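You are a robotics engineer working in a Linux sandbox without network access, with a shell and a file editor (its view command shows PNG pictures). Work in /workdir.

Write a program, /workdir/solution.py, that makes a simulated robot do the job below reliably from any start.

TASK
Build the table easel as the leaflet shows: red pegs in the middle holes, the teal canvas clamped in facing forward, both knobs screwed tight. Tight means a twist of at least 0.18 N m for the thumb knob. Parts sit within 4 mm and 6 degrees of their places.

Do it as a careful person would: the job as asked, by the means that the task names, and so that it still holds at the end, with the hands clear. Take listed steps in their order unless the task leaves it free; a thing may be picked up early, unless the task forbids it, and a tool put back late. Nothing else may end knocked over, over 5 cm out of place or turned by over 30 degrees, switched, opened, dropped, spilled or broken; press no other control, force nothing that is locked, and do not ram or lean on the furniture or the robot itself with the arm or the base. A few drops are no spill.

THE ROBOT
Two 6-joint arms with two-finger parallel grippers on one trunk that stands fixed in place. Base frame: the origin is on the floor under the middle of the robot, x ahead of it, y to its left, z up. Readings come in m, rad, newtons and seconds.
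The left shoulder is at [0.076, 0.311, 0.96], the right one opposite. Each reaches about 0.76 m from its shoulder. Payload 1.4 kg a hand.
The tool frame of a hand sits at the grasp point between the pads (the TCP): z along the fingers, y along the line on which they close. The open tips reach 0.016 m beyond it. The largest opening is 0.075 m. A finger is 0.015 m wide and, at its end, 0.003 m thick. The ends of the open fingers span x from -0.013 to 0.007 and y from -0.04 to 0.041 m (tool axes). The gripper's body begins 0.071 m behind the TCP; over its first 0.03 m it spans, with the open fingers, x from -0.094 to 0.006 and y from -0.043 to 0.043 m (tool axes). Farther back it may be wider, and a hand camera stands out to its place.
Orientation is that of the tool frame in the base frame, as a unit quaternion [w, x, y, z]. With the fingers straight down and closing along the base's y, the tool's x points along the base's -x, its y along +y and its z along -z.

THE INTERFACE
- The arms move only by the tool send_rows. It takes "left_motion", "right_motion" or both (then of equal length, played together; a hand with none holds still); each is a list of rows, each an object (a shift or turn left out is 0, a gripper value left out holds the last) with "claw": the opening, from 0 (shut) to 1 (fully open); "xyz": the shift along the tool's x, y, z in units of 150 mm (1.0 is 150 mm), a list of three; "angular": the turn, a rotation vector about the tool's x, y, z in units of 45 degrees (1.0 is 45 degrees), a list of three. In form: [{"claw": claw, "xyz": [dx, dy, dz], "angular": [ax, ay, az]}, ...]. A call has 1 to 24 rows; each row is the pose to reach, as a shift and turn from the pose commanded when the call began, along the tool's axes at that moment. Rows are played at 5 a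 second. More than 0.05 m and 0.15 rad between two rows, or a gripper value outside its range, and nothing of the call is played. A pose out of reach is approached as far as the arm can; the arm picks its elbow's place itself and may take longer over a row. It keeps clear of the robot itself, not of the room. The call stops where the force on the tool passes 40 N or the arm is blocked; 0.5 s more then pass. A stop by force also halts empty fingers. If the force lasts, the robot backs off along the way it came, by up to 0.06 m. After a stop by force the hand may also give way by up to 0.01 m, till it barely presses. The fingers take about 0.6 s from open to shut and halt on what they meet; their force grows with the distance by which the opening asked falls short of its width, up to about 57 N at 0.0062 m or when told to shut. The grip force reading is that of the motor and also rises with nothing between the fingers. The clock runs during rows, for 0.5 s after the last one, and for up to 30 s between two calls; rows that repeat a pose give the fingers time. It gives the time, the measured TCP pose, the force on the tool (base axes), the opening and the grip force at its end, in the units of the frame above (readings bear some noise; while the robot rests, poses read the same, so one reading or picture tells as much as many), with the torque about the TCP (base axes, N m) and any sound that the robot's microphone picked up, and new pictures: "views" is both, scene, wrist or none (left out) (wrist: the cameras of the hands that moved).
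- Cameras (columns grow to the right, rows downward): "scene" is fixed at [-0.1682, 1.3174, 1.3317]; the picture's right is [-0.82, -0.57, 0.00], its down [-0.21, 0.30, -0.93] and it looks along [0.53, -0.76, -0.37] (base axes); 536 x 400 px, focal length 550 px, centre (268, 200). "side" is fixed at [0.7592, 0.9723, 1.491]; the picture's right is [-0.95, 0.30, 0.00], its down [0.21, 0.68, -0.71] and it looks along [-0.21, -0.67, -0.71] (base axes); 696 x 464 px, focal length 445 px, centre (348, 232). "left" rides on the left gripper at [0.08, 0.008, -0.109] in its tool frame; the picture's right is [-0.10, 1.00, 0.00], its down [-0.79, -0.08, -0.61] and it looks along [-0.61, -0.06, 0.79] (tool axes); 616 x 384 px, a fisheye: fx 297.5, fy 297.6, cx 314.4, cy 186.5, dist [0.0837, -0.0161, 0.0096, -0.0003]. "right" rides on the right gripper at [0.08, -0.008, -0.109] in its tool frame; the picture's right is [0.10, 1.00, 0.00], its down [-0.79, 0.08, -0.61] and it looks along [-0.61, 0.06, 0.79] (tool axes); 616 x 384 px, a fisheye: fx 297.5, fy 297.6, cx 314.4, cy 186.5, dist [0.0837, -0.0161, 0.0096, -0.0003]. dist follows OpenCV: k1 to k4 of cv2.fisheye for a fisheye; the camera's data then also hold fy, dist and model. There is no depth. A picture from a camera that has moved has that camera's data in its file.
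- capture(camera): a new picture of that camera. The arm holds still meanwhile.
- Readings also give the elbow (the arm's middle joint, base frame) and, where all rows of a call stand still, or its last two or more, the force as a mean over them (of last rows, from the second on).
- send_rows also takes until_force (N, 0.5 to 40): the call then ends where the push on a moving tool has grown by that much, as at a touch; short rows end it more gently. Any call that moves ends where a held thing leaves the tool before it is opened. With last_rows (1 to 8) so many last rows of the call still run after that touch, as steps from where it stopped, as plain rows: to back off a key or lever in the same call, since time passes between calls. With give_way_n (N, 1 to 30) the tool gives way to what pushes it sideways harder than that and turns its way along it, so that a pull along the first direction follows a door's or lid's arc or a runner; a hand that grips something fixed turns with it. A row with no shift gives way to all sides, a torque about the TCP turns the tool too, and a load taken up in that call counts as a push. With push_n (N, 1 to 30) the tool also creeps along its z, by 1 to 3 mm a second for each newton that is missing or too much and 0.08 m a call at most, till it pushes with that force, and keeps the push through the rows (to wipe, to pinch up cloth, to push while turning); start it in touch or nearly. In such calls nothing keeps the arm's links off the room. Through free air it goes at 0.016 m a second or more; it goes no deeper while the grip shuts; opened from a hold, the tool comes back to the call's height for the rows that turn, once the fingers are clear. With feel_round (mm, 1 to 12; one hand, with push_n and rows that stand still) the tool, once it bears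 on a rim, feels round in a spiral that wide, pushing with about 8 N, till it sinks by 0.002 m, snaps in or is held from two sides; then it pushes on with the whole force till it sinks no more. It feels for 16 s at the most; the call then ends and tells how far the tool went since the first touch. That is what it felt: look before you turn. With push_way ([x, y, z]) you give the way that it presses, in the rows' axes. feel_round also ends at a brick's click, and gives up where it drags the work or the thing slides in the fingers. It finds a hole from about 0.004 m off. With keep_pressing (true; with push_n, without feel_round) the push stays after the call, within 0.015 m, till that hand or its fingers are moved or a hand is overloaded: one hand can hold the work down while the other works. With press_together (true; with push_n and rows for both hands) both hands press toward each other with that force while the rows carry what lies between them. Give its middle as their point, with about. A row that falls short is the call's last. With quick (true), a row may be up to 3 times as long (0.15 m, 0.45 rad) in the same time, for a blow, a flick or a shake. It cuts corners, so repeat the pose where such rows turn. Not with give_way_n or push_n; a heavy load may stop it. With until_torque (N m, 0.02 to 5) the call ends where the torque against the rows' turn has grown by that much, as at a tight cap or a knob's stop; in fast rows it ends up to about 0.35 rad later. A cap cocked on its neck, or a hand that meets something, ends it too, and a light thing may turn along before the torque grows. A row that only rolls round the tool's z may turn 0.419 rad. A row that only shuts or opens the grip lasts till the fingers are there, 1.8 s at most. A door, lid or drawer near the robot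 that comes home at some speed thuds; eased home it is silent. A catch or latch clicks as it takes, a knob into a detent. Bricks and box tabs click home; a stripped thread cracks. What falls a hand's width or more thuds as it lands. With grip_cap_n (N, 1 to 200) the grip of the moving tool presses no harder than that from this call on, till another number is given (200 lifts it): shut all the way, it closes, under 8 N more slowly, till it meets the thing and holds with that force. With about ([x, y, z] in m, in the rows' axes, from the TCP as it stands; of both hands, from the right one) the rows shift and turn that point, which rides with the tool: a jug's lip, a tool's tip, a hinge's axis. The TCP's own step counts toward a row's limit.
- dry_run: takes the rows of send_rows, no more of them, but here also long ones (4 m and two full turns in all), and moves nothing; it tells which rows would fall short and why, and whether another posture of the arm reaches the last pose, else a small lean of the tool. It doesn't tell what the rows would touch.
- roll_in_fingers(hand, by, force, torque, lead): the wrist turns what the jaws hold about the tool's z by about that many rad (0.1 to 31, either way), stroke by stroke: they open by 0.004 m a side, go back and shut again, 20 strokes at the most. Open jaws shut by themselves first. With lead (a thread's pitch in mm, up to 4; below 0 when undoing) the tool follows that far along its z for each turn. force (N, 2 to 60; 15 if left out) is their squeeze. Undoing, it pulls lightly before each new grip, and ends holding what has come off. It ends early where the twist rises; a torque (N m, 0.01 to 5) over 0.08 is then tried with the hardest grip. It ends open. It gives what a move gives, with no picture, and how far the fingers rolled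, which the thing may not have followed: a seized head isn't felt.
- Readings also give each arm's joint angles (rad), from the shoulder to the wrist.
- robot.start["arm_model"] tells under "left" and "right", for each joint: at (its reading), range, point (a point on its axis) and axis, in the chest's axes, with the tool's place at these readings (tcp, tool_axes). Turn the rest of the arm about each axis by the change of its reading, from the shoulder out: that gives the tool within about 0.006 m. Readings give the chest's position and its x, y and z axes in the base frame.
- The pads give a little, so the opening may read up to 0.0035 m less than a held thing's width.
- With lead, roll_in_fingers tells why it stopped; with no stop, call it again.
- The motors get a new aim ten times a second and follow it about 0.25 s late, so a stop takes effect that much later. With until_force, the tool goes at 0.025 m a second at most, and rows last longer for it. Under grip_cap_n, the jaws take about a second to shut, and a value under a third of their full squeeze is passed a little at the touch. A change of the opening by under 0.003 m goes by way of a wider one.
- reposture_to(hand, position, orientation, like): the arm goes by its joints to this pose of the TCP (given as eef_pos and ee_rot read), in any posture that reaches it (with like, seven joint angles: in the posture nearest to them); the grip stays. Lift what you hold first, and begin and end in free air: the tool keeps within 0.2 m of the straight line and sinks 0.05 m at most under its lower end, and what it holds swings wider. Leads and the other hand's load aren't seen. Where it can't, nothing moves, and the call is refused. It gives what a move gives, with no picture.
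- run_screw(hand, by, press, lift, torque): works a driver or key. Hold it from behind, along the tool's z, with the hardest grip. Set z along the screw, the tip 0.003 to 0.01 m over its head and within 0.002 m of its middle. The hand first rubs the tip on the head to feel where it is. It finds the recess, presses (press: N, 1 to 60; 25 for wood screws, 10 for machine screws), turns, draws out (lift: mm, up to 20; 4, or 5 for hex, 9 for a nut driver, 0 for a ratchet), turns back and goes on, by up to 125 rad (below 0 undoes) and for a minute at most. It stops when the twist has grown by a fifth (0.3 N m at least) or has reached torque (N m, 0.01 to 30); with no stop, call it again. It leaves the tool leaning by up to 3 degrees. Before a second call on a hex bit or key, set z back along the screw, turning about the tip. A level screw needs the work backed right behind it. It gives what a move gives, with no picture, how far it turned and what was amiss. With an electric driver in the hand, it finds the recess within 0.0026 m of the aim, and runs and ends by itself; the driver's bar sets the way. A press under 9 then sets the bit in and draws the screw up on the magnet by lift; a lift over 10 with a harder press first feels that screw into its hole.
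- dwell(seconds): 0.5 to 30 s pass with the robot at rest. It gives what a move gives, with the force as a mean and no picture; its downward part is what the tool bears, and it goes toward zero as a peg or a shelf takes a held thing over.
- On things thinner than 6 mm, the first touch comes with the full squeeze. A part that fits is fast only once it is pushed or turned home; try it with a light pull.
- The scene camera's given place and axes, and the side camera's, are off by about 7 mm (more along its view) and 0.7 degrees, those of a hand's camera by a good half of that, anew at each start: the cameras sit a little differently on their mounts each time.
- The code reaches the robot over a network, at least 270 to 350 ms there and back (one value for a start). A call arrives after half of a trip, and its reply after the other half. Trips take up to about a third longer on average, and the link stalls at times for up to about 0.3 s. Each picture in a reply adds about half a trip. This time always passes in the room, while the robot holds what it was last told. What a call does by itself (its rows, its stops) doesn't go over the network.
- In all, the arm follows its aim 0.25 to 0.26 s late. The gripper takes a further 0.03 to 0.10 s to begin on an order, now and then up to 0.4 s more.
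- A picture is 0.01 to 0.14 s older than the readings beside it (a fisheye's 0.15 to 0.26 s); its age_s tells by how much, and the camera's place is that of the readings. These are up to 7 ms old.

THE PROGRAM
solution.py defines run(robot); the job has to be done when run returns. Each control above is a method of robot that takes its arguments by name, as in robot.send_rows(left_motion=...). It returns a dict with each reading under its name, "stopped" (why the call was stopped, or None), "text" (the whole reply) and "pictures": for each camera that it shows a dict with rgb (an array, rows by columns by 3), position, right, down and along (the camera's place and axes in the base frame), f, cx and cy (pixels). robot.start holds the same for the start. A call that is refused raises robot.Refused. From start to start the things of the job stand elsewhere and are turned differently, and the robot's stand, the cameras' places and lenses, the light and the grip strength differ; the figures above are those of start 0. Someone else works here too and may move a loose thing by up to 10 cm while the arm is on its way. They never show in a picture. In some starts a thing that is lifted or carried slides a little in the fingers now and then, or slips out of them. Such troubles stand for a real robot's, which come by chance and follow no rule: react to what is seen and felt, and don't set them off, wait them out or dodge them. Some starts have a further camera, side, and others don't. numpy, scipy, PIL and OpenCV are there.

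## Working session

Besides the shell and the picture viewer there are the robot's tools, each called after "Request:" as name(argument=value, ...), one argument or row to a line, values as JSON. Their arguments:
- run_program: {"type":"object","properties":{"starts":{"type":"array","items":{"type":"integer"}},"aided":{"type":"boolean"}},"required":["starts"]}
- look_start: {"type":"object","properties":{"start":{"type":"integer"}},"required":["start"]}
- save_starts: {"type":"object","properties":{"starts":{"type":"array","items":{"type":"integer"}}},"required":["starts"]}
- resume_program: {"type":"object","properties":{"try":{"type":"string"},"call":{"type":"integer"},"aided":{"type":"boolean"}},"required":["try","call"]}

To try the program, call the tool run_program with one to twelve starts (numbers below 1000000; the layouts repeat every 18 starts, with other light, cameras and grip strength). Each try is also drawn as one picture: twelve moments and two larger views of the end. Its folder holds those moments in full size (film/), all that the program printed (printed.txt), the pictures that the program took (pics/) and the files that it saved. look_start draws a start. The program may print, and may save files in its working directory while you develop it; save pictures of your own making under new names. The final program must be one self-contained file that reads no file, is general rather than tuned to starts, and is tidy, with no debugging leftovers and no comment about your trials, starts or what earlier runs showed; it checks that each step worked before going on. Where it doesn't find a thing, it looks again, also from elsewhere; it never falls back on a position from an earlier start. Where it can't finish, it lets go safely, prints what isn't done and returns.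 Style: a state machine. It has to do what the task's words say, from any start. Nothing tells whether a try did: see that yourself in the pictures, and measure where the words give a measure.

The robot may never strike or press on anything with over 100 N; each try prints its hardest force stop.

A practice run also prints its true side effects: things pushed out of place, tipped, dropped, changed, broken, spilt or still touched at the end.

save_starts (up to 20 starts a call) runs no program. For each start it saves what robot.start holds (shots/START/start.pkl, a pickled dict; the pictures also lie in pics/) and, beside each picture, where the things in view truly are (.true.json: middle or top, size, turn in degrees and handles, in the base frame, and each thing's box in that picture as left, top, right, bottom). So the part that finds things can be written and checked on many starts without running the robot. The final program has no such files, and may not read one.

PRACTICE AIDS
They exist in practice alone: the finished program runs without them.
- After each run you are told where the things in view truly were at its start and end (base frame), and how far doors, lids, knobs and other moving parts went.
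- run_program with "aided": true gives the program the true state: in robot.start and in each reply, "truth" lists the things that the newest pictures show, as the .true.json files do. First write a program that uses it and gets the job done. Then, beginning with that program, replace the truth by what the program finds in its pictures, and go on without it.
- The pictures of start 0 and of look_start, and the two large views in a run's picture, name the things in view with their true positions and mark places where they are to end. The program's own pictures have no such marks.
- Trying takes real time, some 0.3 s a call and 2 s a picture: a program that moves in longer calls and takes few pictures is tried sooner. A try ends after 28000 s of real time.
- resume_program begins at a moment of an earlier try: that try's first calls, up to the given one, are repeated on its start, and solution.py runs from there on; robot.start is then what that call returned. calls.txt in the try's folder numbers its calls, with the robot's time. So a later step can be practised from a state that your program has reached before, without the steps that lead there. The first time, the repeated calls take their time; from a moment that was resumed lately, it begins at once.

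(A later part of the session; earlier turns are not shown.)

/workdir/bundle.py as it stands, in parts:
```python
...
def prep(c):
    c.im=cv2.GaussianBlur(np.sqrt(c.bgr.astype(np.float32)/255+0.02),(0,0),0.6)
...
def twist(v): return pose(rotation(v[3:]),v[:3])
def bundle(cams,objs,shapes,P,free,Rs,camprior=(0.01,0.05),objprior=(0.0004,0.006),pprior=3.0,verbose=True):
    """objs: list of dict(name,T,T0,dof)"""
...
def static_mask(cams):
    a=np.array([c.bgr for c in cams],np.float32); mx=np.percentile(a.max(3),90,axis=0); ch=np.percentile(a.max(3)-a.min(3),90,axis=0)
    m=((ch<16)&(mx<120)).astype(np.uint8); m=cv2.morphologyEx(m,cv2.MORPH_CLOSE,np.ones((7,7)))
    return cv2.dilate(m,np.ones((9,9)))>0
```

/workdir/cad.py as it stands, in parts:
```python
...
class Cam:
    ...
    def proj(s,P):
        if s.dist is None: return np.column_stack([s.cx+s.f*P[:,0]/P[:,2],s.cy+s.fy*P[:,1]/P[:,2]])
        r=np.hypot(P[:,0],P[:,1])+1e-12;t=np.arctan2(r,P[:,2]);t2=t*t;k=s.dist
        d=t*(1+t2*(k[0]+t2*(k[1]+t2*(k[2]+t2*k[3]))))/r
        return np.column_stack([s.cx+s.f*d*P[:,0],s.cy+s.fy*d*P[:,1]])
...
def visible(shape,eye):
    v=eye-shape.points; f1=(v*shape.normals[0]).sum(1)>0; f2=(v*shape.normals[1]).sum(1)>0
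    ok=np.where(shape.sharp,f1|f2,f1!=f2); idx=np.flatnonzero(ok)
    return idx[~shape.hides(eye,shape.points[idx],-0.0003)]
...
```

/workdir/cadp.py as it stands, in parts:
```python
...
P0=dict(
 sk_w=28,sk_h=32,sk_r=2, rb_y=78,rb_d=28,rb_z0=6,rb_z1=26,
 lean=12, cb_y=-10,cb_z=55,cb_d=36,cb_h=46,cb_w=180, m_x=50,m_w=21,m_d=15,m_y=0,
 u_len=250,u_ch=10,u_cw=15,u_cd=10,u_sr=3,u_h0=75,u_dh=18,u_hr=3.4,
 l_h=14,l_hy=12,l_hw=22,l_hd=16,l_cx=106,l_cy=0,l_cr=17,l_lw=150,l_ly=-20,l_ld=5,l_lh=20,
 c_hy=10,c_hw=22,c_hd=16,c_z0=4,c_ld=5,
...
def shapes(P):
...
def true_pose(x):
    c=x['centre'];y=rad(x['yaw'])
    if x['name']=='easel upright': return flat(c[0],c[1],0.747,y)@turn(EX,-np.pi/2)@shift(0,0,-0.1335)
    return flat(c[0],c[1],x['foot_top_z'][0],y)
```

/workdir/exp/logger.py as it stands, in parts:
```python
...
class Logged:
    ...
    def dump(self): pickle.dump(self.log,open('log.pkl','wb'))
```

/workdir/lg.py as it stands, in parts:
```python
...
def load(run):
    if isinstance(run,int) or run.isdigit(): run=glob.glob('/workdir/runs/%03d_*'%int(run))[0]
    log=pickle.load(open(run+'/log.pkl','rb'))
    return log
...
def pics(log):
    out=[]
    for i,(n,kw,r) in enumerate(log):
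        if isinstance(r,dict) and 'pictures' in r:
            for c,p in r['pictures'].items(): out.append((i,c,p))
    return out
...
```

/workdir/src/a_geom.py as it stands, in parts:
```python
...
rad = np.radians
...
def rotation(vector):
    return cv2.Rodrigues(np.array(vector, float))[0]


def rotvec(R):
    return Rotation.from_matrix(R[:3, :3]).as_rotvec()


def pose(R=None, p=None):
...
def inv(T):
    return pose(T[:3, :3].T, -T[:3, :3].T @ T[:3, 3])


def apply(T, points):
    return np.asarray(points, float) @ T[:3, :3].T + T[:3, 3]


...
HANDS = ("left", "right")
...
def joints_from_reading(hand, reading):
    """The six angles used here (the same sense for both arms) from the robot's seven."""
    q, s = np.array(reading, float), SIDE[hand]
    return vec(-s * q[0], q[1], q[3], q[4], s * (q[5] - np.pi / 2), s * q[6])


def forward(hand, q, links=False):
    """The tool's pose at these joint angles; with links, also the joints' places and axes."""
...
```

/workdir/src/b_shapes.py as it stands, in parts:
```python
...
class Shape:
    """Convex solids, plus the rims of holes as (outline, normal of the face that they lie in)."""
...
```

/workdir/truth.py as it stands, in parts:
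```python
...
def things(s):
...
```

View /workdir/tmp/a.png

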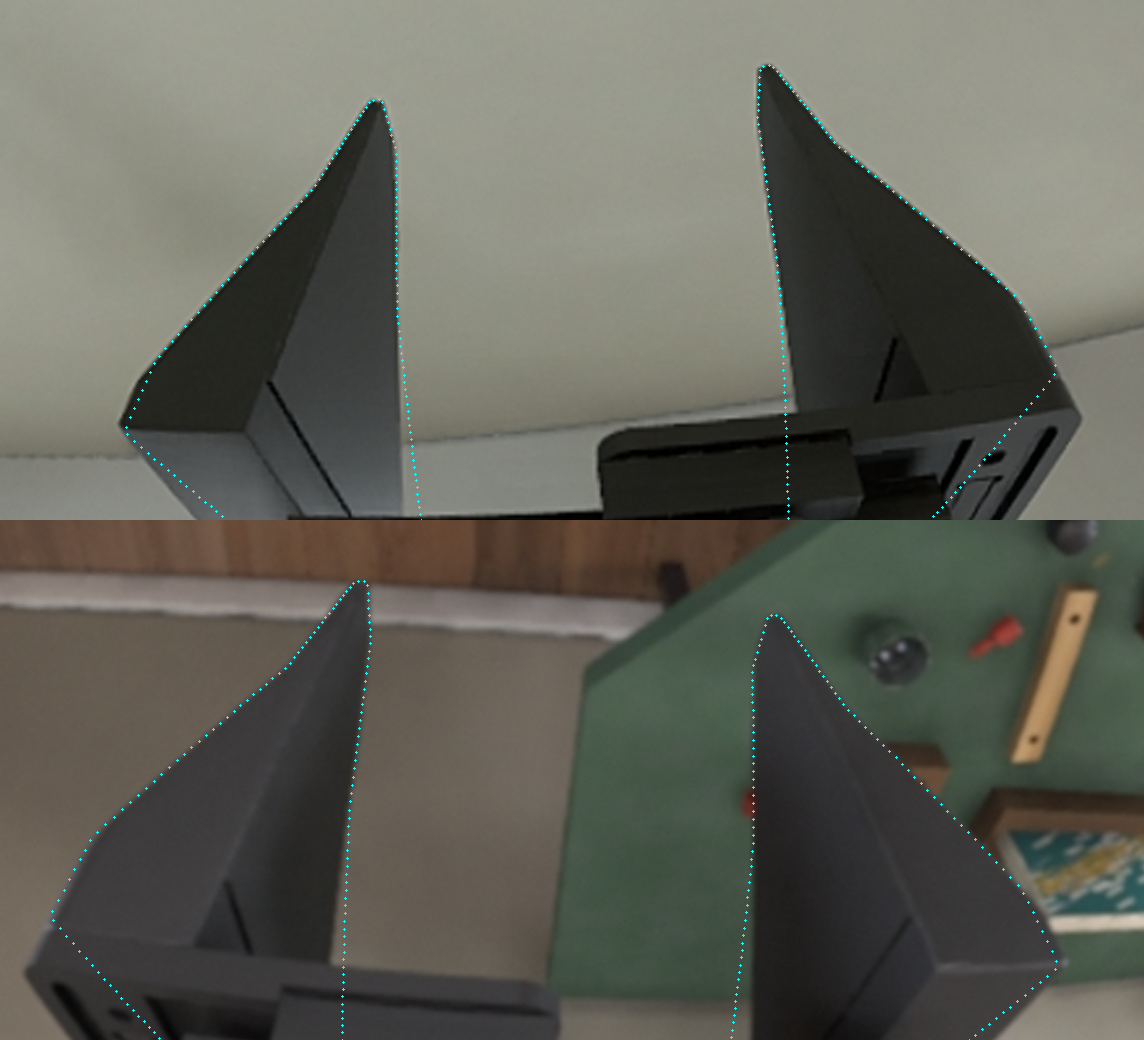

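```bash
cd /workdir
cat >> cadp.py <<'EOF'
P1=dict(P0,sk_w=28,sk_h=34,rb_y=77.6,rb_d=30,rb_z0=7,rb_z1=27,lean=12,cb_y=-13.2,cb_z=54.8,cb_d=38,cb_h=44,cb_w=170,m_x=50,m_w=20.4,m_d=14.4,
 u_len=246,u_ch=7,u_cw=13,u_cd=8,u_sr=3,u_h0=70,u_dh=20,u_hr=3.3,l_h=14,l_hy=14,l_hw=21.3,l_hd=15,l_cx=106,l_cy=-1,l_cr=16.5,l_lw=152,l_ly=-20,l_ld=5,l_lh=20,c_hy=9,c_hw=21,c_hd=15,c_z0=4,r_hr=3.6)
EOF
cat > t5.py <<'EOF'
from bundle import *
from cadp import *
import pickle, itertools, sys
run=sys.argv[1]
log=load('runs/'+run)
P=P1
S={k:Shape(*v) for k,v in shapes(P).items()}
objs=[dict(name=x['name'],T=true_pose(x),T0=true_pose(x),sig=[4e-4,4e-4,1e-4,1e-3,1e-3,6e-3] if x['name']!='easel upright' else [4e-4,1e-4,4e-4,1e-3,6e-3,1e-3]) for x in things(0) if x['name'] in shapes(P)]
def hat(v): return np.array([[0,-v[2],v[1]],[v[2],0,-v[0]],[-v[1],v[0],0]])
def predict(c,x):
    q=c.qq; T0=forward(c.h,q); T1=forward(c.h,q+x[:6])
    return T1@inv(T0)@c.T0@twist(x[6:12])
def coarse(c,span,step):
    lab=c.im; gx=cv2.Sobel(lab,cv2.CV_32F,1,0);gy=cv2.Sobel(lab,cv2.CV_32F,0,1); g=np.minimum(np.sqrt((gx**2+gy**2).sum(2)),0.4); g[c.mask]=0
    g=cv2.GaussianBlur(g,(0,0),1.5); g=g-cv2.GaussianBlur(g,(0,0),8)
    Pc=np.vstack([apply(inv(c.T)@o['T'],S[o['name']].points[visible(S[o['name']],(inv(o['T'])@c.T)[:3,3])]) for o in objs]);Pc=Pc[Pc[:,2]>0.02][::7]
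    best=[]
    for v in itertools.product(rad(np.arange(-span,span+.01,step)),repeat=3):
        uv=c.proj(Pc@rotation(v)).astype(np.float32); best.append((cv2.remap(g,uv[:,0:1],uv[:,1:2],1).sum(),v))
    c.T=c.T@pose(rotation(max(best)[1]))
allc=[]
for h in HANDS:
    cs=[]
    for i,c,p in pics(log):
        if c==h:
            k=Cam(p);k.i=i;k.h=h;prep(k);cs.append(k); r=log[max(i-1,0)][2]; k.qq=joints_from_reading(h,r[h+'_joint angles']); k.F=np.r_[r[h+'_contact_force'],r[h+'_wrist_torque']]
    m=static_mask(cs)
    for k in cs: k.mask=m
    x=np.zeros(12)
    def fit(cs):
        def res(x):
            o=[]
            for c in cs:
                E=inv(c.T)@predict(c,x); o.append(np.r_[E[:3,3]/0.003,rotvec(E)/0.01])
            return np.r_[np.ravel(o),x[:6]/0.03,x[6:9]/0.01,x[9:]/0.05]
        return least_squares(res,np.zeros(12),loss='cauchy').x
    sub=cs[::3]
    for c in sub: coarse(c,5.6,0.8)
    bundle(sub,objs,shapes,P,[],[10,8,6,4,3],verbose=False)
    x=fit([c for c in sub if c.q>0.7])
    for it in range(2):
        for c in cs:
            if it==0 or c.q<0.75: c.T=predict(c,x)
        bundle(cs,objs,shapes,P,[],[10,7,5,4,3,2] if it==0 else [6,4,3,2],verbose=False)
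        x=fit([c for c in cs if c.q>0.75])
    print(run,h,'good',sum(c.q>0.75 for c in cs),'x',x*1e3)
    allc+=cs
pickle.dump([dict(h=c.h,i=c.i,q=c.qq,T=c.T,T0=c.T0,sd=c.sd,Q=c.q,n=c.n,F=c.F) for c in allc],open('tmp/cal_%s.pkl'%run,'wb'))
EOF
export OMP_NUM_THREADS=1 OPENBLAS_NUM_THREADS=1; (python3 t5.py 005_start0; python3 t5.py 005_start36) & python3 t5.py 005_start18; wait
```

```text
005_start0 left good 35 x [   5.6   17.7  -27.8   44.2  -17.8  -10.2    2.8   -2.2    3.2   -4.1   -2.4   12.9]
005_start0 right good 14 x [  -8.9   26.9  -31.5   62.6   -7.0   14.4   -0.8    2.1   -1.6    3.0   29.7  -35.6]
005_start18 left good 35 x [   6.9   17.3  -27.0   44.7  -16.5   -7.6    2.9   -1.8   -1.4   -2.5   -7.3    7.7]
005_start18 right good 25 x [  -7.2   29.8  -38.5   66.4   -5.8   19.6   -4.9    2.1    3.2   -3.1   21.0  -25.2]
005_start36 left good 35 x [   6.3   17.1  -26.0   43.3  -17.4   -9.6    1.2   -1.6    0.1   -3.7   -7.9   16.4]
005_start36 right good 34 x [  -6.2   33.5  -42.0   68.4   -7.5   19.9   -3.0    1.8    4.7    2.2   24.8  -25.4]
```

```bash
cd /workdir && ls && cat src/a_geom.py && cat src/b_shapes.py
```

```text
build.py
bundle.py
cad.py
cadp.py
exp
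kin0.py
lg.py
pics
runs
shots
solution.py
src
start0
t1.py
t2.py
t3.py
t4.py
t5.py
tmp
truth.py
view.py
import numpy as np
import cv2
from scipy import ndimage
from scipy.optimize import least_squares
from scipy.spatial.transform import Rotation

# ---------------------------------------------------------------- rigid motions

EX, EY, EZ = np.eye(3)
rad = np.radians


def vec(*values):
    return np.array(values, float)


def unit(v):
    return np.asarray(v, float) / (np.linalg.norm(v) + 1e-12)


def norm(v):
    return float(np.linalg.norm(v))


def wrap(angle):
    return (angle + np.pi) % (2 * np.pi) - np.pi


def rotation(vector):
    return cv2.Rodrigues(np.array(vector, float))[0]


def rotvec(R):
    return Rotation.from_matrix(R[:3, :3]).as_rotvec()


def pose(R=None, p=None):
    T = np.eye(4)
    if R is not None:
        T[:3, :3] = R
    if p is not None:
        T[:3, 3] = p
    return T


def shift(x, y, z):
    return pose(p=(x, y, z))


def turn(axis, angle):
    return pose(rotation(unit(axis) * angle))


def inv(T):
    return pose(T[:3, :3].T, -T[:3, :3].T @ T[:3, 3])


def apply(T, points):
    return np.asarray(points, float) @ T[:3, :3].T + T[:3, 3]


def moved(T, offset):
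    """The pose T, shifted along the base's axes."""
    return pose(T[:3, :3], T[:3, 3] + offset)


def flat(x, y, z, yaw):
    return shift(x, y, z) @ turn(EZ, yaw)


def yaw_of(T):
    return float(np.arctan2(T[1, 0], T[0, 0]))


def frame(p, z, y):
    """A pose at p with the given z axis and its y axis as near to y as can be."""
    z = unit(z)
    x = unit(np.cross(y, z))
    return pose(np.column_stack([x, np.cross(z, x), z]), p)


def apart(A, B):
    """Distance and angle between two poses."""
    return norm(A[:3, 3] - B[:3, 3]), norm(rotvec(A[:3, :3].T @ B[:3, :3]))


def blend(A, B, s):
    R = A[:3, :3] @ rotation(rotvec(A[:3, :3].T @ B[:3, :3]) * s)
    return pose(R, A[:3, 3] + s * (B[:3, 3] - A[:3, 3]))


# ---------------------------------------------------------------- the arms' kinematics

HANDS = ("left", "right")
SIDE = {"left": 1.0, "right": -1.0}
SHOULDER_Z, UPPER_ARM, FOREARM, WRIST_LINK = 0.96, 0.264, (0.245, 0.06), 0.074
WRIST_IN_TOOL = vec(-0.044, 0.0, -0.1663)
JOINT_LOW = vec(-2.58, -1.535, 0.30, -1.535, -1.535, -2.059)
JOINT_HIGH = vec(2.58, 2.059, 3.054, 1.535, 1.535, 2.059)
TOOL_DOWN = np.diag([-1.0, 1.0, -1.0])


def arm_base(hand):
    return vec(0.06, 0.3 * SIDE[hand], SHOULDER_Z)


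def joints_from_reading(hand, reading):
    """The six angles used here (the same sense for both arms) from the robot's seven."""
    q, s = np.array(reading, float), SIDE[hand]
    return vec(-s * q[0], q[1], q[3], q[4], s * (q[5] - np.pi / 2), s * q[6])


def forward(hand, q, links=False):
    """The tool's pose at these joint angles; with links, also the joints' places and axes."""
    axes = (EZ, EY, EY, EY, EX, EZ)
    steps = ((0, 0, 0), (0.02, 0, 0), (0, 0, UPPER_ARM), (FOREARM[0], 0, FOREARM[1]),
             (0, 0, -WRIST_LINK), (0, 0, 0))
    angles = q - vec(0, 0, np.pi / 2, np.pi / 2, 0, 0)
    R, p, places, ways = np.eye(3), arm_base(hand), [], []
    for axis, step, angle in zip(axes, steps, angles):
        p = p + R @ step
        places.append(p)
        ways.append(R @ axis)
        R = R @ rotation(axis * angle)
    R = R @ TOOL_DOWN
    T = pose(R, p - R @ WRIST_IN_TOOL)
    return (T, np.array(places), np.array(ways)) if links else T


def inverse(hand, T):
    """Joint angles for a tool pose, and how far they keep from their limits (below 0: no reach)."""
    w = apply(T, WRIST_IN_TOOL) - arm_base(hand)
    q0 = np.arctan2(w[1], w[0])
    c, s = np.cos(q0), np.sin(q0)
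    M = np.array([[c, s, 0], [-s, c, 0], [0, 0, 1]]) @ T[:3, :3] @ TOOL_DOWN
    pitch = np.arctan2(M[0, 2], M[2, 2])
    q4 = -np.arcsin(np.clip(M[1, 2], -1, 1))
    q5 = np.arctan2(M[1, 0], M[1, 1])
    r = np.hypot(w[0], w[1]) - 0.02 + WRIST_LINK * np.sin(pitch)
    h = w[2] + WRIST_LINK * np.cos(pitch)
    fore, kink = np.hypot(*FOREARM), np.arctan2(FOREARM[1], FOREARM[0])
    cos_bend = (r * r + h * h - UPPER_ARM ** 2 - fore ** 2) / (2 * UPPER_ARM * fore)
    bend = np.arccos(np.clip(cos_bend, -1, 1))
    q1 = np.arctan2(r, h) - np.arctan2(fore * np.sin(bend), UPPER_ARM + fore * np.cos(bend))
    q2 = bend + kink
    q = vec(q0, q1, q2, wrap(pitch - q1 - q2 + np.pi), q4, q5)
    margin = min((q - JOINT_LOW).min(), (JOINT_HIGH - q).min())
    return q, float(margin - max(cos_bend - 1, 0))
from a_geom import *
from scipy.spatial import ConvexHull

# ---------------------------------------------------------------- shapes: convex solids and their edges

EDGE_STEP = 0.0015


class Solid:
    """A convex solid given by its corners."""

    def __init__(self, corners):
        self.corners = np.array(corners, float)
        hull = ConvexHull(self.corners)
        _, first, face = np.unique(np.round(hull.equations, 5) + 0.0, axis=0,
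                                   return_index=True, return_inverse=True)
        self.planes, face = hull.equations[first], face.ravel()
        self.middle = self.corners.mean(0)
        self.radius = np.linalg.norm(self.corners - self.middle, axis=1).max()
        self.edges = []
        for i, (simplex, neighbours) in enumerate(zip(hull.simplices, hull.neighbors)):
            for k, j in enumerate(neighbours):
                if j > i and face[i] != face[j]:
                    a, b = self.corners[np.delete(simplex, k)]
                    self.edges.append((a, b, self.planes[face[i], :3], self.planes[face[j], :3]))

    def depth(self, points):
        """About how far the points lie outside (below 0: inside)."""
        return (points @ self.planes[:, :3].T + self.planes[:, 3]).max(-1)

    def hides(self, eye, points, grown):
        """Which points this solid, grown by so much, hides from the eye."""
        rays = points - eye
        length = np.linalg.norm(rays, axis=1)
        toward = self.middle - eye
        along = np.clip(rays @ toward / length, 0, length)
        near = np.flatnonzero(toward @ toward - 2 * along * (rays @ toward / length) + along ** 2
                              < (self.radius + 2 * abs(grown)) ** 2)
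        hidden = np.zeros(len(points), bool)
        if len(near):
            start = self.planes[:, :3] @ eye + self.planes[:, 3] - grown
            slope = rays[near] @ self.planes[:, :3].T
            slope[np.abs(slope) < 1e-12] = 1e-12
            t = -start / slope
            enter = np.where(slope < 0, t, 0.0).max(1)
            hidden[near] = enter < np.minimum(np.where(slope > 0, t, 1.0).min(1), 1.0)
        return hidden


def box(x0, x1, y0, y1, z0, z1):
    return np.array([(x, y, z) for x in (x0, x1) for y in (y0, y1) for z in (z0, z1)], float)


def slab(width, depth, z0, z1, x=0.0, y=0.0):
    return box(x - width / 2, x + width / 2, y - depth / 2, y + depth / 2, z0, z1)


def circle(radius, z, x=0.0, y=0.0, sides=20):
    a = np.arange(sides) * 2 * np.pi / sides
    radius = radius * 2 / (1 + np.cos(np.pi / sides))
    return np.column_stack([x + radius * np.cos(a), y + radius * np.sin(a), np.full(sides, z)])


def turned(*profile):
    """A solid of revolution about z from (radius, z) pairs."""
    return np.vstack([circle(r, z) for r, z in profile])


def oblong(width, depth, z, x=0.0, y=0.0):
    return np.array([(x + a * width / 2, y + b * depth / 2, z)
                     for a, b in ((-1, -1), (1, -1), (1, 1), (-1, 1))])


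class Shape:
    """Convex solids, plus the rims of holes as (outline, normal of the face that they lie in)."""

    def __init__(self, solids, rims=(), crease=rad(25)):
        self.solids = [Solid(corners) for corners in solids]
        self.corners = np.vstack([s.corners for s in self.solids])
        self.middle = (self.corners.min(0) + self.corners.max(0)) / 2
        self.radius = np.linalg.norm(self.corners - self.middle, axis=1).max()
        lines = [(a, b, n1, n2, n1 @ n2 < np.cos(crease), False)
                 for s in self.solids for a, b, n1, n2 in s.edges]
        for outline, normal in rims:
            lines += [(a, b, normal, normal, True, True)
                      for a, b in zip(outline, np.roll(outline, -1, 0))]
        rows = []
        for a, b, n1, n2, sharp, rim in lines:
            n = max(1, int(round(norm(b - a) / EDGE_STEP)))
            for s in (np.arange(n) + 0.5) / n:
                rows.append(np.r_[a + s * (b - a), unit(b - a), n1, n2, sharp, rim, norm(b - a) / n])
        rows = np.array(rows)
        self.outer = np.ones(len(rows), bool)
        for face, other in ((rows[:, 6:9], rows[:, 9:12]), (rows[:, 9:12], rows[:, 6:9])):
            inward = face * (face * other).sum(1, keepdims=True) - other
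            inward /= np.linalg.norm(inward, axis=1, keepdims=True) + 1e-9
            self.outer &= self.depth(rows[:, 0:3] + 2e-5 * face + 3e-4 * inward) > 0
        rows = rows[self.outer]
        self.points, self.tangents = rows[:, 0:3], rows[:, 3:6]
        self.normals = rows[:, 6:9], rows[:, 9:12]
        self.sharp, self.rim, self.spacing = rows[:, 12] > 0, rows[:, 13] > 0, rows[:, 14]
        self.lots = np.arange(len(rows)) * 0.6180339887 % 1.0

    def depth(self, points):
        return np.min([s.depth(points) for s in self.solids], axis=0)

    def hides(self, eye, points, grown=0.0):
        hidden = np.zeros(len(points), bool)
        for solid in self.solids:
            hidden |= solid.hides(eye, points, grown)
        return hidden
```

```bash
cd /workdir && cat exp/common.py exp/logger.py lg.py cad.py cadp.py truth.py build.py
```

```text
def quat(T):
    q=Rotation.from_matrix(T[:3,:3]).as_quat(); return [float(q[3]),*map(float,q[:3])]
def meas(r,h):
    q=r[h+'_ee_rot']; return pose(Rotation.from_quat([*q[1:],q[0]]).as_matrix(),r[h+'_eef_pos'])
def down(h,p,tilt,roll=0.0,yaw=0.0):
    d=np.array(p)-arm_base(h); a=np.arctan2(d[1],d[0])+rad(yaw)
    while True:
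        T=pose(rotation(EZ*a)@rotation(-EY*rad(tilt))@TOOL_DOWN@rotation(EZ*rad(roll)),p)
        if inverse(h,T)[1]>0.1 or tilt>100: return T
        tilt+=2
class Simple:
    def __init__(s,R):
        s.R=R; s.cmd={h:meas(R.start,h) for h in HANDS}
    def go(s,h,T,claw=None,**kw):
        d,a=apart(s.cmd[h],T); n=max(1,int(np.ceil(max(d/0.03,a/0.1))))
        while n>0:
            k=min(n,24); rows=[]
            for i in range(1,k+1):
                D=inv(s.cmd[h])@blend(s.cmd[h],T,i/n)
                rows.append({'xyz':list(map(float,D[:3,3]/0.15)),'angular':list(map(float,rotvec(D)/(np.pi/4)))})
                if claw is not None: rows[-1]['claw']=claw
            r=s.R.send_rows(**{h+'_motion':rows},**kw)
            s.cmd[h]=blend(s.cmd[h],T,k/n); n-=k
            if r['stopped']: print('STOP',r['stopped'])
        return r
    def put(s,h,T):
        r=s.R.reposture_to(hand=h,position=list(map(float,T[:3,3])),orientation=quat(T)); s.cmd[h]=T; return r
def run(robot):
    R=Logged(robot)
    np.set_printoptions(precision=1,suppress=True,linewidth=200,formatter={'float':lambda x:'%6.1f'%x})
    try: main(R)
    finally: R.dump()
def goj(S,h,T,step=0.11,**kw):
    q0=inverse(h,S.cmd[h])[0]; q1=inverse(h,T)[0]
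    n=2
    while True:
        P=[forward(h,q0+(q1-q0)*i/n) for i in range(n+1)]
        if all(max(apart(a,b)[0]/0.04,apart(a,b)[1]/0.13)<1 for a,b in zip(P,P[1:])): break
        n+=1
    P=P[1:]
    while P:
        rows=[]
        for X in P[:24]:
            D=inv(S.cmd[h])@X; rows.append({'xyz':list(map(float,D[:3,3]/0.15)),'angular':list(map(float,rotvec(D)/(np.pi/4)))})
        r=S.R.send_rows(**{h+'_motion':rows},**kw); S.cmd[h]=P[:24][-1]; P=P[24:]
        if r['stopped']: print('STOP',r['stopped'])
    return r
def cam_in_tool(h):
    s=SIDE[h]; return frame(vec(0.0795,0.008*s,-0.1094),vec(-0.6086,-0.06*s,0.7912),vec(-0.7875,-0.077*s,-0.6115))
import pickle, time as _time
class Logged:
    def __init__(self, robot):
        self._r=robot; self.start=robot.start; self.Refused=robot.Refused; self.log=[('start',{},self._slim(robot.start))]
    def _slim(self, r):
        if not isinstance(r,dict): return r
        d=dict(r)
        d['pictures']={k:{**{a:b for a,b in v.items() if a!='rgb'},'png':cv2.imencode('.png',np.ascontiguousarray(v['rgb'][:,:,::-1]))[1].tobytes()} for k,v in (r.get('pictures') or {}).items()}
        return d
    def __getattr__(self, name):
        f=getattr(self._r,name)
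        def g(**kw):
            try: r=f(**kw)
            except self.Refused as e:
                self.log.append((name,kw,'REFUSED '+str(e))); print('REFUSED',name,e); raise
            self.log.append((name,kw,self._slim(r)))
            return r
        return g
    def note(self, what, data): self.log.append(('note',{'what':what},data))
    def dump(self): pickle.dump(self.log,open('log.pkl','wb'))
import pickle, cv2, numpy as np, glob, sys
def load(run):
    if isinstance(run,int) or run.isdigit(): run=glob.glob('/workdir/runs/%03d_*'%int(run))[0]
    log=pickle.load(open(run+'/log.pkl','rb'))
    return log
def img(p): return cv2.imdecode(np.frombuffer(p['png'],np.uint8),1)
def pics(log):
    out=[]
    for i,(n,kw,r) in enumerate(log):
        if isinstance(r,dict) and 'pictures' in r:
            for c,p in r['pictures'].items(): out.append((i,c,p))
    return out
def sheet(ims,cols,out,size=None):
    if size: ims=[cv2.resize(i,size,interpolation=cv2.INTER_CUBIC) for i in ims]
    ims=list(ims)
    while len(ims)%cols: ims.append(np.zeros_like(ims[0]))
    cv2.imwrite(out,np.vstack([np.hstack(ims[i:i+cols]) for i in range(0,len(ims),cols)]))
sys.path.insert(0,'/workdir/src')
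from a_geom import *
def meas(r,h):
    q=r[h+'_ee_rot']; return pose(Rotation.from_quat([*q[1:],q[0]]).as_matrix(),r[h+'_eef_pos'])
def commands(log):
    cmd={h:meas(log[0][2],h) for h in HANDS}
    for i,(n,kw,r) in enumerate(log):
        if isinstance(r,str): continue
        if n=='reposture_to':
            h=kw['hand'];q=kw['orientation'];cmd[h]=pose(Rotation.from_quat([*q[1:],q[0]]).as_matrix(),kw['position'])
        elif n=='send_rows':
            h=[k for k in kw if 'motion' in k][0][:-7]; row=kw[h+'_motion'][-1]
            cmd[h]=cmd[h]@pose(rotation(np.array(row.get('angular',[0,0,0]))*np.pi/4),np.array(row.get('xyz',[0,0,0]))*0.15)
        else: continue
        yield i,h,cmd[h],r
np.set_printoptions(precision=1,suppress=True,linewidth=200,formatter={'float':lambda x:'%6.1f'%x})
def plot(series,w=220,h=220,title=''):
    im=np.full((h,w,3),255,np.uint8)
    X=np.concatenate([np.asarray(s[0],float) for s in series]);Y=np.concatenate([np.asarray(s[1],float) for s in series])
    x0,x1,y0,y1=X.min(),X.max()+1e-9,Y.min(),Y.max()+1e-9
    cols=[(200,0,0),(0,0,220),(0,150,0),(0,0,0),(200,0,200),(0,160,200)]
    for k,(x,y) in enumerate(series):
        p=np.c_[10+(np.asarray(x)-x0)/(x1-x0)*(w-20),h-10-(np.asarray(y)-y0)/(y1-y0)*(h-30)].astype(np.int32)
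        cv2.polylines(im,[p],False,cols[k%6],1,cv2.LINE_AA)
        for q in p: cv2.circle(im,tuple(map(int,q)),1,cols[k%6],-1)
    cv2.putText(im,'%s y %.1f..%.1f'%(title,y0,y1),(2,12),0,0.4,(0,0,0))
    cv2.rectangle(im,(0,0),(w-1,h-1),(180,180,180))
    return im
# offline tools for measuring the parts
import sys; sys.path.insert(0,'/workdir/src')
from b_shapes import *
from lg import *
from truth import things
class Cam:
    def __init__(s,p):
        s.f=p['f'];s.fy=p.get('fy',p['f']);s.cx=p['cx'];s.cy=p['cy'];s.dist=p.get('dist')
        R=np.column_stack([p['right'],p['down'],p['along']]);u,_,vt=np.linalg.svd(R)
        s.T=pose(u@vt,p['position']); s.T0=s.T.copy()
        s.bgr=img(p) if 'png' in p else p['rgb'][:,:,::-1].copy()
    def proj(s,P):
        if s.dist is None: return np.column_stack([s.cx+s.f*P[:,0]/P[:,2],s.cy+s.fy*P[:,1]/P[:,2]])
        r=np.hypot(P[:,0],P[:,1])+1e-12;t=np.arctan2(r,P[:,2]);t2=t*t;k=s.dist
        d=t*(1+t2*(k[0]+t2*(k[1]+t2*(k[2]+t2*k[3]))))/r
        return np.column_stack([s.cx+s.f*d*P[:,0],s.cy+s.fy*d*P[:,1]])
    def world(s,P): return s.proj(apply(inv(s.T),P))
    def rays(s,uv):
        uv=np.atleast_2d(np.array(uv,float));x=(uv[:,0]-s.cx)/s.f;y=(uv[:,1]-s.cy)/s.fy
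        if s.dist is None: return np.column_stack([x,y,np.ones(len(x))])
        d=np.hypot(x,y)+1e-12;t=d.copy();k=s.dist
        for _ in range(12): t2=t*t;t=d/(1+t2*(k[0]+t2*(k[1]+t2*(k[2]+t2*k[3]))))
        return np.column_stack([np.sin(t)*x/d,np.sin(t)*y/d,np.cos(t)])
    def on_plane(s,uv,z):
        r=s.rays(uv)@s.T[:3,:3].T; return s.T[:3,3]+r*((z-s.T[2,3])/r[:,2:3])
def ortho(c,x0,x1,y0,y1,z,res=0.0005):
    X,Y=np.meshgrid(np.arange(x1,x0,-res),np.arange(y1,y0,-res),indexing='ij')
    uv=c.world(np.column_stack([X.ravel(),Y.ravel(),np.full(X.size,z)])).astype(np.float32)
    return cv2.remap(c.bgr,uv[:,0].reshape(X.shape),uv[:,1].reshape(X.shape),cv2.INTER_CUBIC)
def visible(shape,eye):
    v=eye-shape.points; f1=(v*shape.normals[0]).sum(1)>0; f2=(v*shape.normals[1]).sum(1)>0
    ok=np.where(shape.sharp,f1|f2,f1!=f2); idx=np.flatnonzero(ok)
    return idx[~shape.hides(eye,shape.points[idx],-0.0003)]
def draw(c,items,s=2,box=None):
    im=cv2.resize(c.bgr,None,fx=s,fy=s,interpolation=cv2.INTER_CUBIC)
    for shape,T in items:
        A=inv(c.T)@T; idx=visible(shape,inv(A)[:3,3]); P=apply(A,shape.points[idx]); P=P[P[:,2]>0.01]
        for u in (c.proj(P)+0.5)*s-0.5:
            if 0<=u[0]<im.shape[1] and 0<=u[1]<im.shape[0]: cv2.circle(im,(int(round(u[0])),int(round(u[1]))),1 if s>2.5 else 0,(255,255,0),-1)
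    if box: im=im[int(box[1]*s):int(box[3]*s),int(box[0]*s):int(box[2]*s)]
    return im
def grid(c,box,s):
    im=cv2.resize(c.bgr,None,fx=s,fy=s,interpolation=cv2.INTER_CUBIC)[box[1]*s:box[3]*s,box[0]*s:box[2]*s].copy()
    im=(255*(im/255.)**0.7).astype(np.uint8)
    for x in range(-(-box[0]//20)*20,box[2],20):
        for y in range(-(-box[1]//20)*20,box[3],20): cv2.drawMarker(im,(int((x+.5-box[0])*s),int((y+.5-box[1])*s)),(255,255,0),0,5)
        cv2.putText(im,str(x),(int((x-box[0])*s)-10,12),0,0.4,(0,255,255))
    for y in range(-(-box[1]//20)*20,box[3],20): cv2.putText(im,str(y),(0,int((y-box[1])*s)+5),0,0.4,(0,255,255))
    return im
from cad import *
P0=dict(
 sk_w=28,sk_h=32,sk_r=2, rb_y=78,rb_d=28,rb_z0=6,rb_z1=26,
 lean=12, cb_y=-10,cb_z=55,cb_d=36,cb_h=46,cb_w=180, m_x=50,m_w=21,m_d=15,m_y=0,
 u_len=250,u_ch=10,u_cw=15,u_cd=10,u_sr=3,u_h0=75,u_dh=18,u_hr=3.4,
 l_h=14,l_hy=12,l_hw=22,l_hd=16,l_cx=106,l_cy=0,l_cr=17,l_lw=150,l_ly=-20,l_ld=5,l_lh=20,
 c_hy=10,c_hw=22,c_hd=16,c_z0=4,c_ld=5,
 r_hr=3.8)
def shapes(P):
    p=type('P',(),{k:v*1e-3 for k,v in P.items()})
    S={}
    B=shift(0,p.cb_y,p.cb_z)@turn(EX,-rad(P['lean']))
    sk=[np.vstack([slab(p.sk_w,0.205-2*p.sk_r*0,0,p.sk_h,x=s*(0.113-p.sk_w/2))]) for s in (-1,1)]
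    S['easel foot']=([*sk,slab(0.226-2*p.sk_w+0.004,p.rb_d,p.rb_z0,p.rb_z1,y=p.rb_y),apply(B,slab(p.cb_w,p.cb_d,-p.cb_h,0))],
        [(apply(B,oblong(p.m_w,p.m_d,0,s*p.m_x,p.m_y)),B[:3,2]) for s in (-1,1)])
    X=turn(EX,np.pi/2)
    S['easel upright']=([slab(0.02,0.014,0,p.u_len-p.u_ch),np.vstack([oblong(0.02,0.014,p.u_len-p.u_ch),oblong(p.u_cw,p.u_cd,p.u_len)]),turned((p.u_sr,p.u_len),(p.u_sr,0.267))],
        [(apply(shift(0,0,p.u_h0+k*p.u_dh)@X,circle(p.u_hr,s*0.007,sides=12)),-s*EY) for s in (-1,1) for k in (-1,0,1)])
    S['easel ledge']=([slab(0.262,0.058,0,p.l_h),slab(p.l_lw,p.l_ld,p.l_h,p.l_lh,y=p.l_ly)],
        [(oblong(p.l_hw,p.l_hd,p.l_h,s*p.m_x,p.l_hy),EZ) for s in (-1,1)]+[(circle(p.l_cr,p.l_h,s*p.l_cx,p.l_cy,32),EZ) for s in (-1,1)])
    S['canvas clamp']=([slab(0.14,0.048,p.c_z0,0.017),slab(0.14,p.c_ld,0,p.c_z0,y=-0.024+p.c_ld/2)],[(oblong(p.c_hw,p.c_hd,0.017,s*p.m_x,p.c_hy),EZ) for s in (-1,1)])
    S['head rail']=([slab(0.14,0.022,0,0.012)],[(circle(p.r_hr,0.012,s*p.m_x,0,12),EZ) for s in (-1,1)])
    S['peg block']=([slab(0.084,0.032,0,0.026)],[])
    S['canvas block']=([slab(0.176,0.06,0,0.026)],[])
    S['teal canvas']=([slab(0.152,0.016,0,0.102)],[])
    return S
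def true_pose(x):
    c=x['centre'];y=rad(x['yaw'])
    if x['name']=='easel upright': return flat(c[0],c[1],0.747,y)@turn(EX,-np.pi/2)@shift(0,0,-0.1335)
    return flat(c[0],c[1],x['foot_top_z'][0],y)
P1=dict(P0,sk_w=28,sk_h=34,rb_y=77.6,rb_d=30,rb_z0=7,rb_z1=27,lean=12,cb_y=-13.2,cb_z=54.8,cb_d=38,cb_h=44,cb_w=170,m_x=50,m_w=20.4,m_d=14.4,
 u_len=246,u_ch=7,u_cw=13,u_cd=8,u_sr=3,u_h0=70,u_dh=20,u_hr=3.3,l_h=14,l_hy=14,l_hw=21.3,l_hd=15,l_cx=106,l_cy=-1,l_cr=16.5,l_lw=152,l_ly=-20,l_ld=5,l_lh=20,c_hy=9,c_hw=21,c_hd=15,c_z0=4,r_hr=3.6)
import json
def things(s):
    th={}
    for cam in ['scene','side','left','right']:
        try: t=json.load(open(f'/workdir/shots/{s}/pics/000_{cam}.true.json'))
        except FileNotFoundError: continue
        for i,x in enumerate(t['things']):
            th[(x['name'],tuple(x['centre']))]=x
    return list(th.values())
import sys, re
def build(files, out='solution.py'):
    txt=''
    for f in files:
        s=open(f).read()
        s=re.sub(r'^from [a-z]_\w+ import \*\n','',s,flags=re.M)
        txt+=s.strip('\n')+'\n\n\n'
    open(out,'w').write(txt.rstrip('\n')+'\n')
    compile(txt,out,'exec')
    print('built',len(txt.splitlines()),'lines')
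if __name__=='__main__': build(sys.argv[1:])
```

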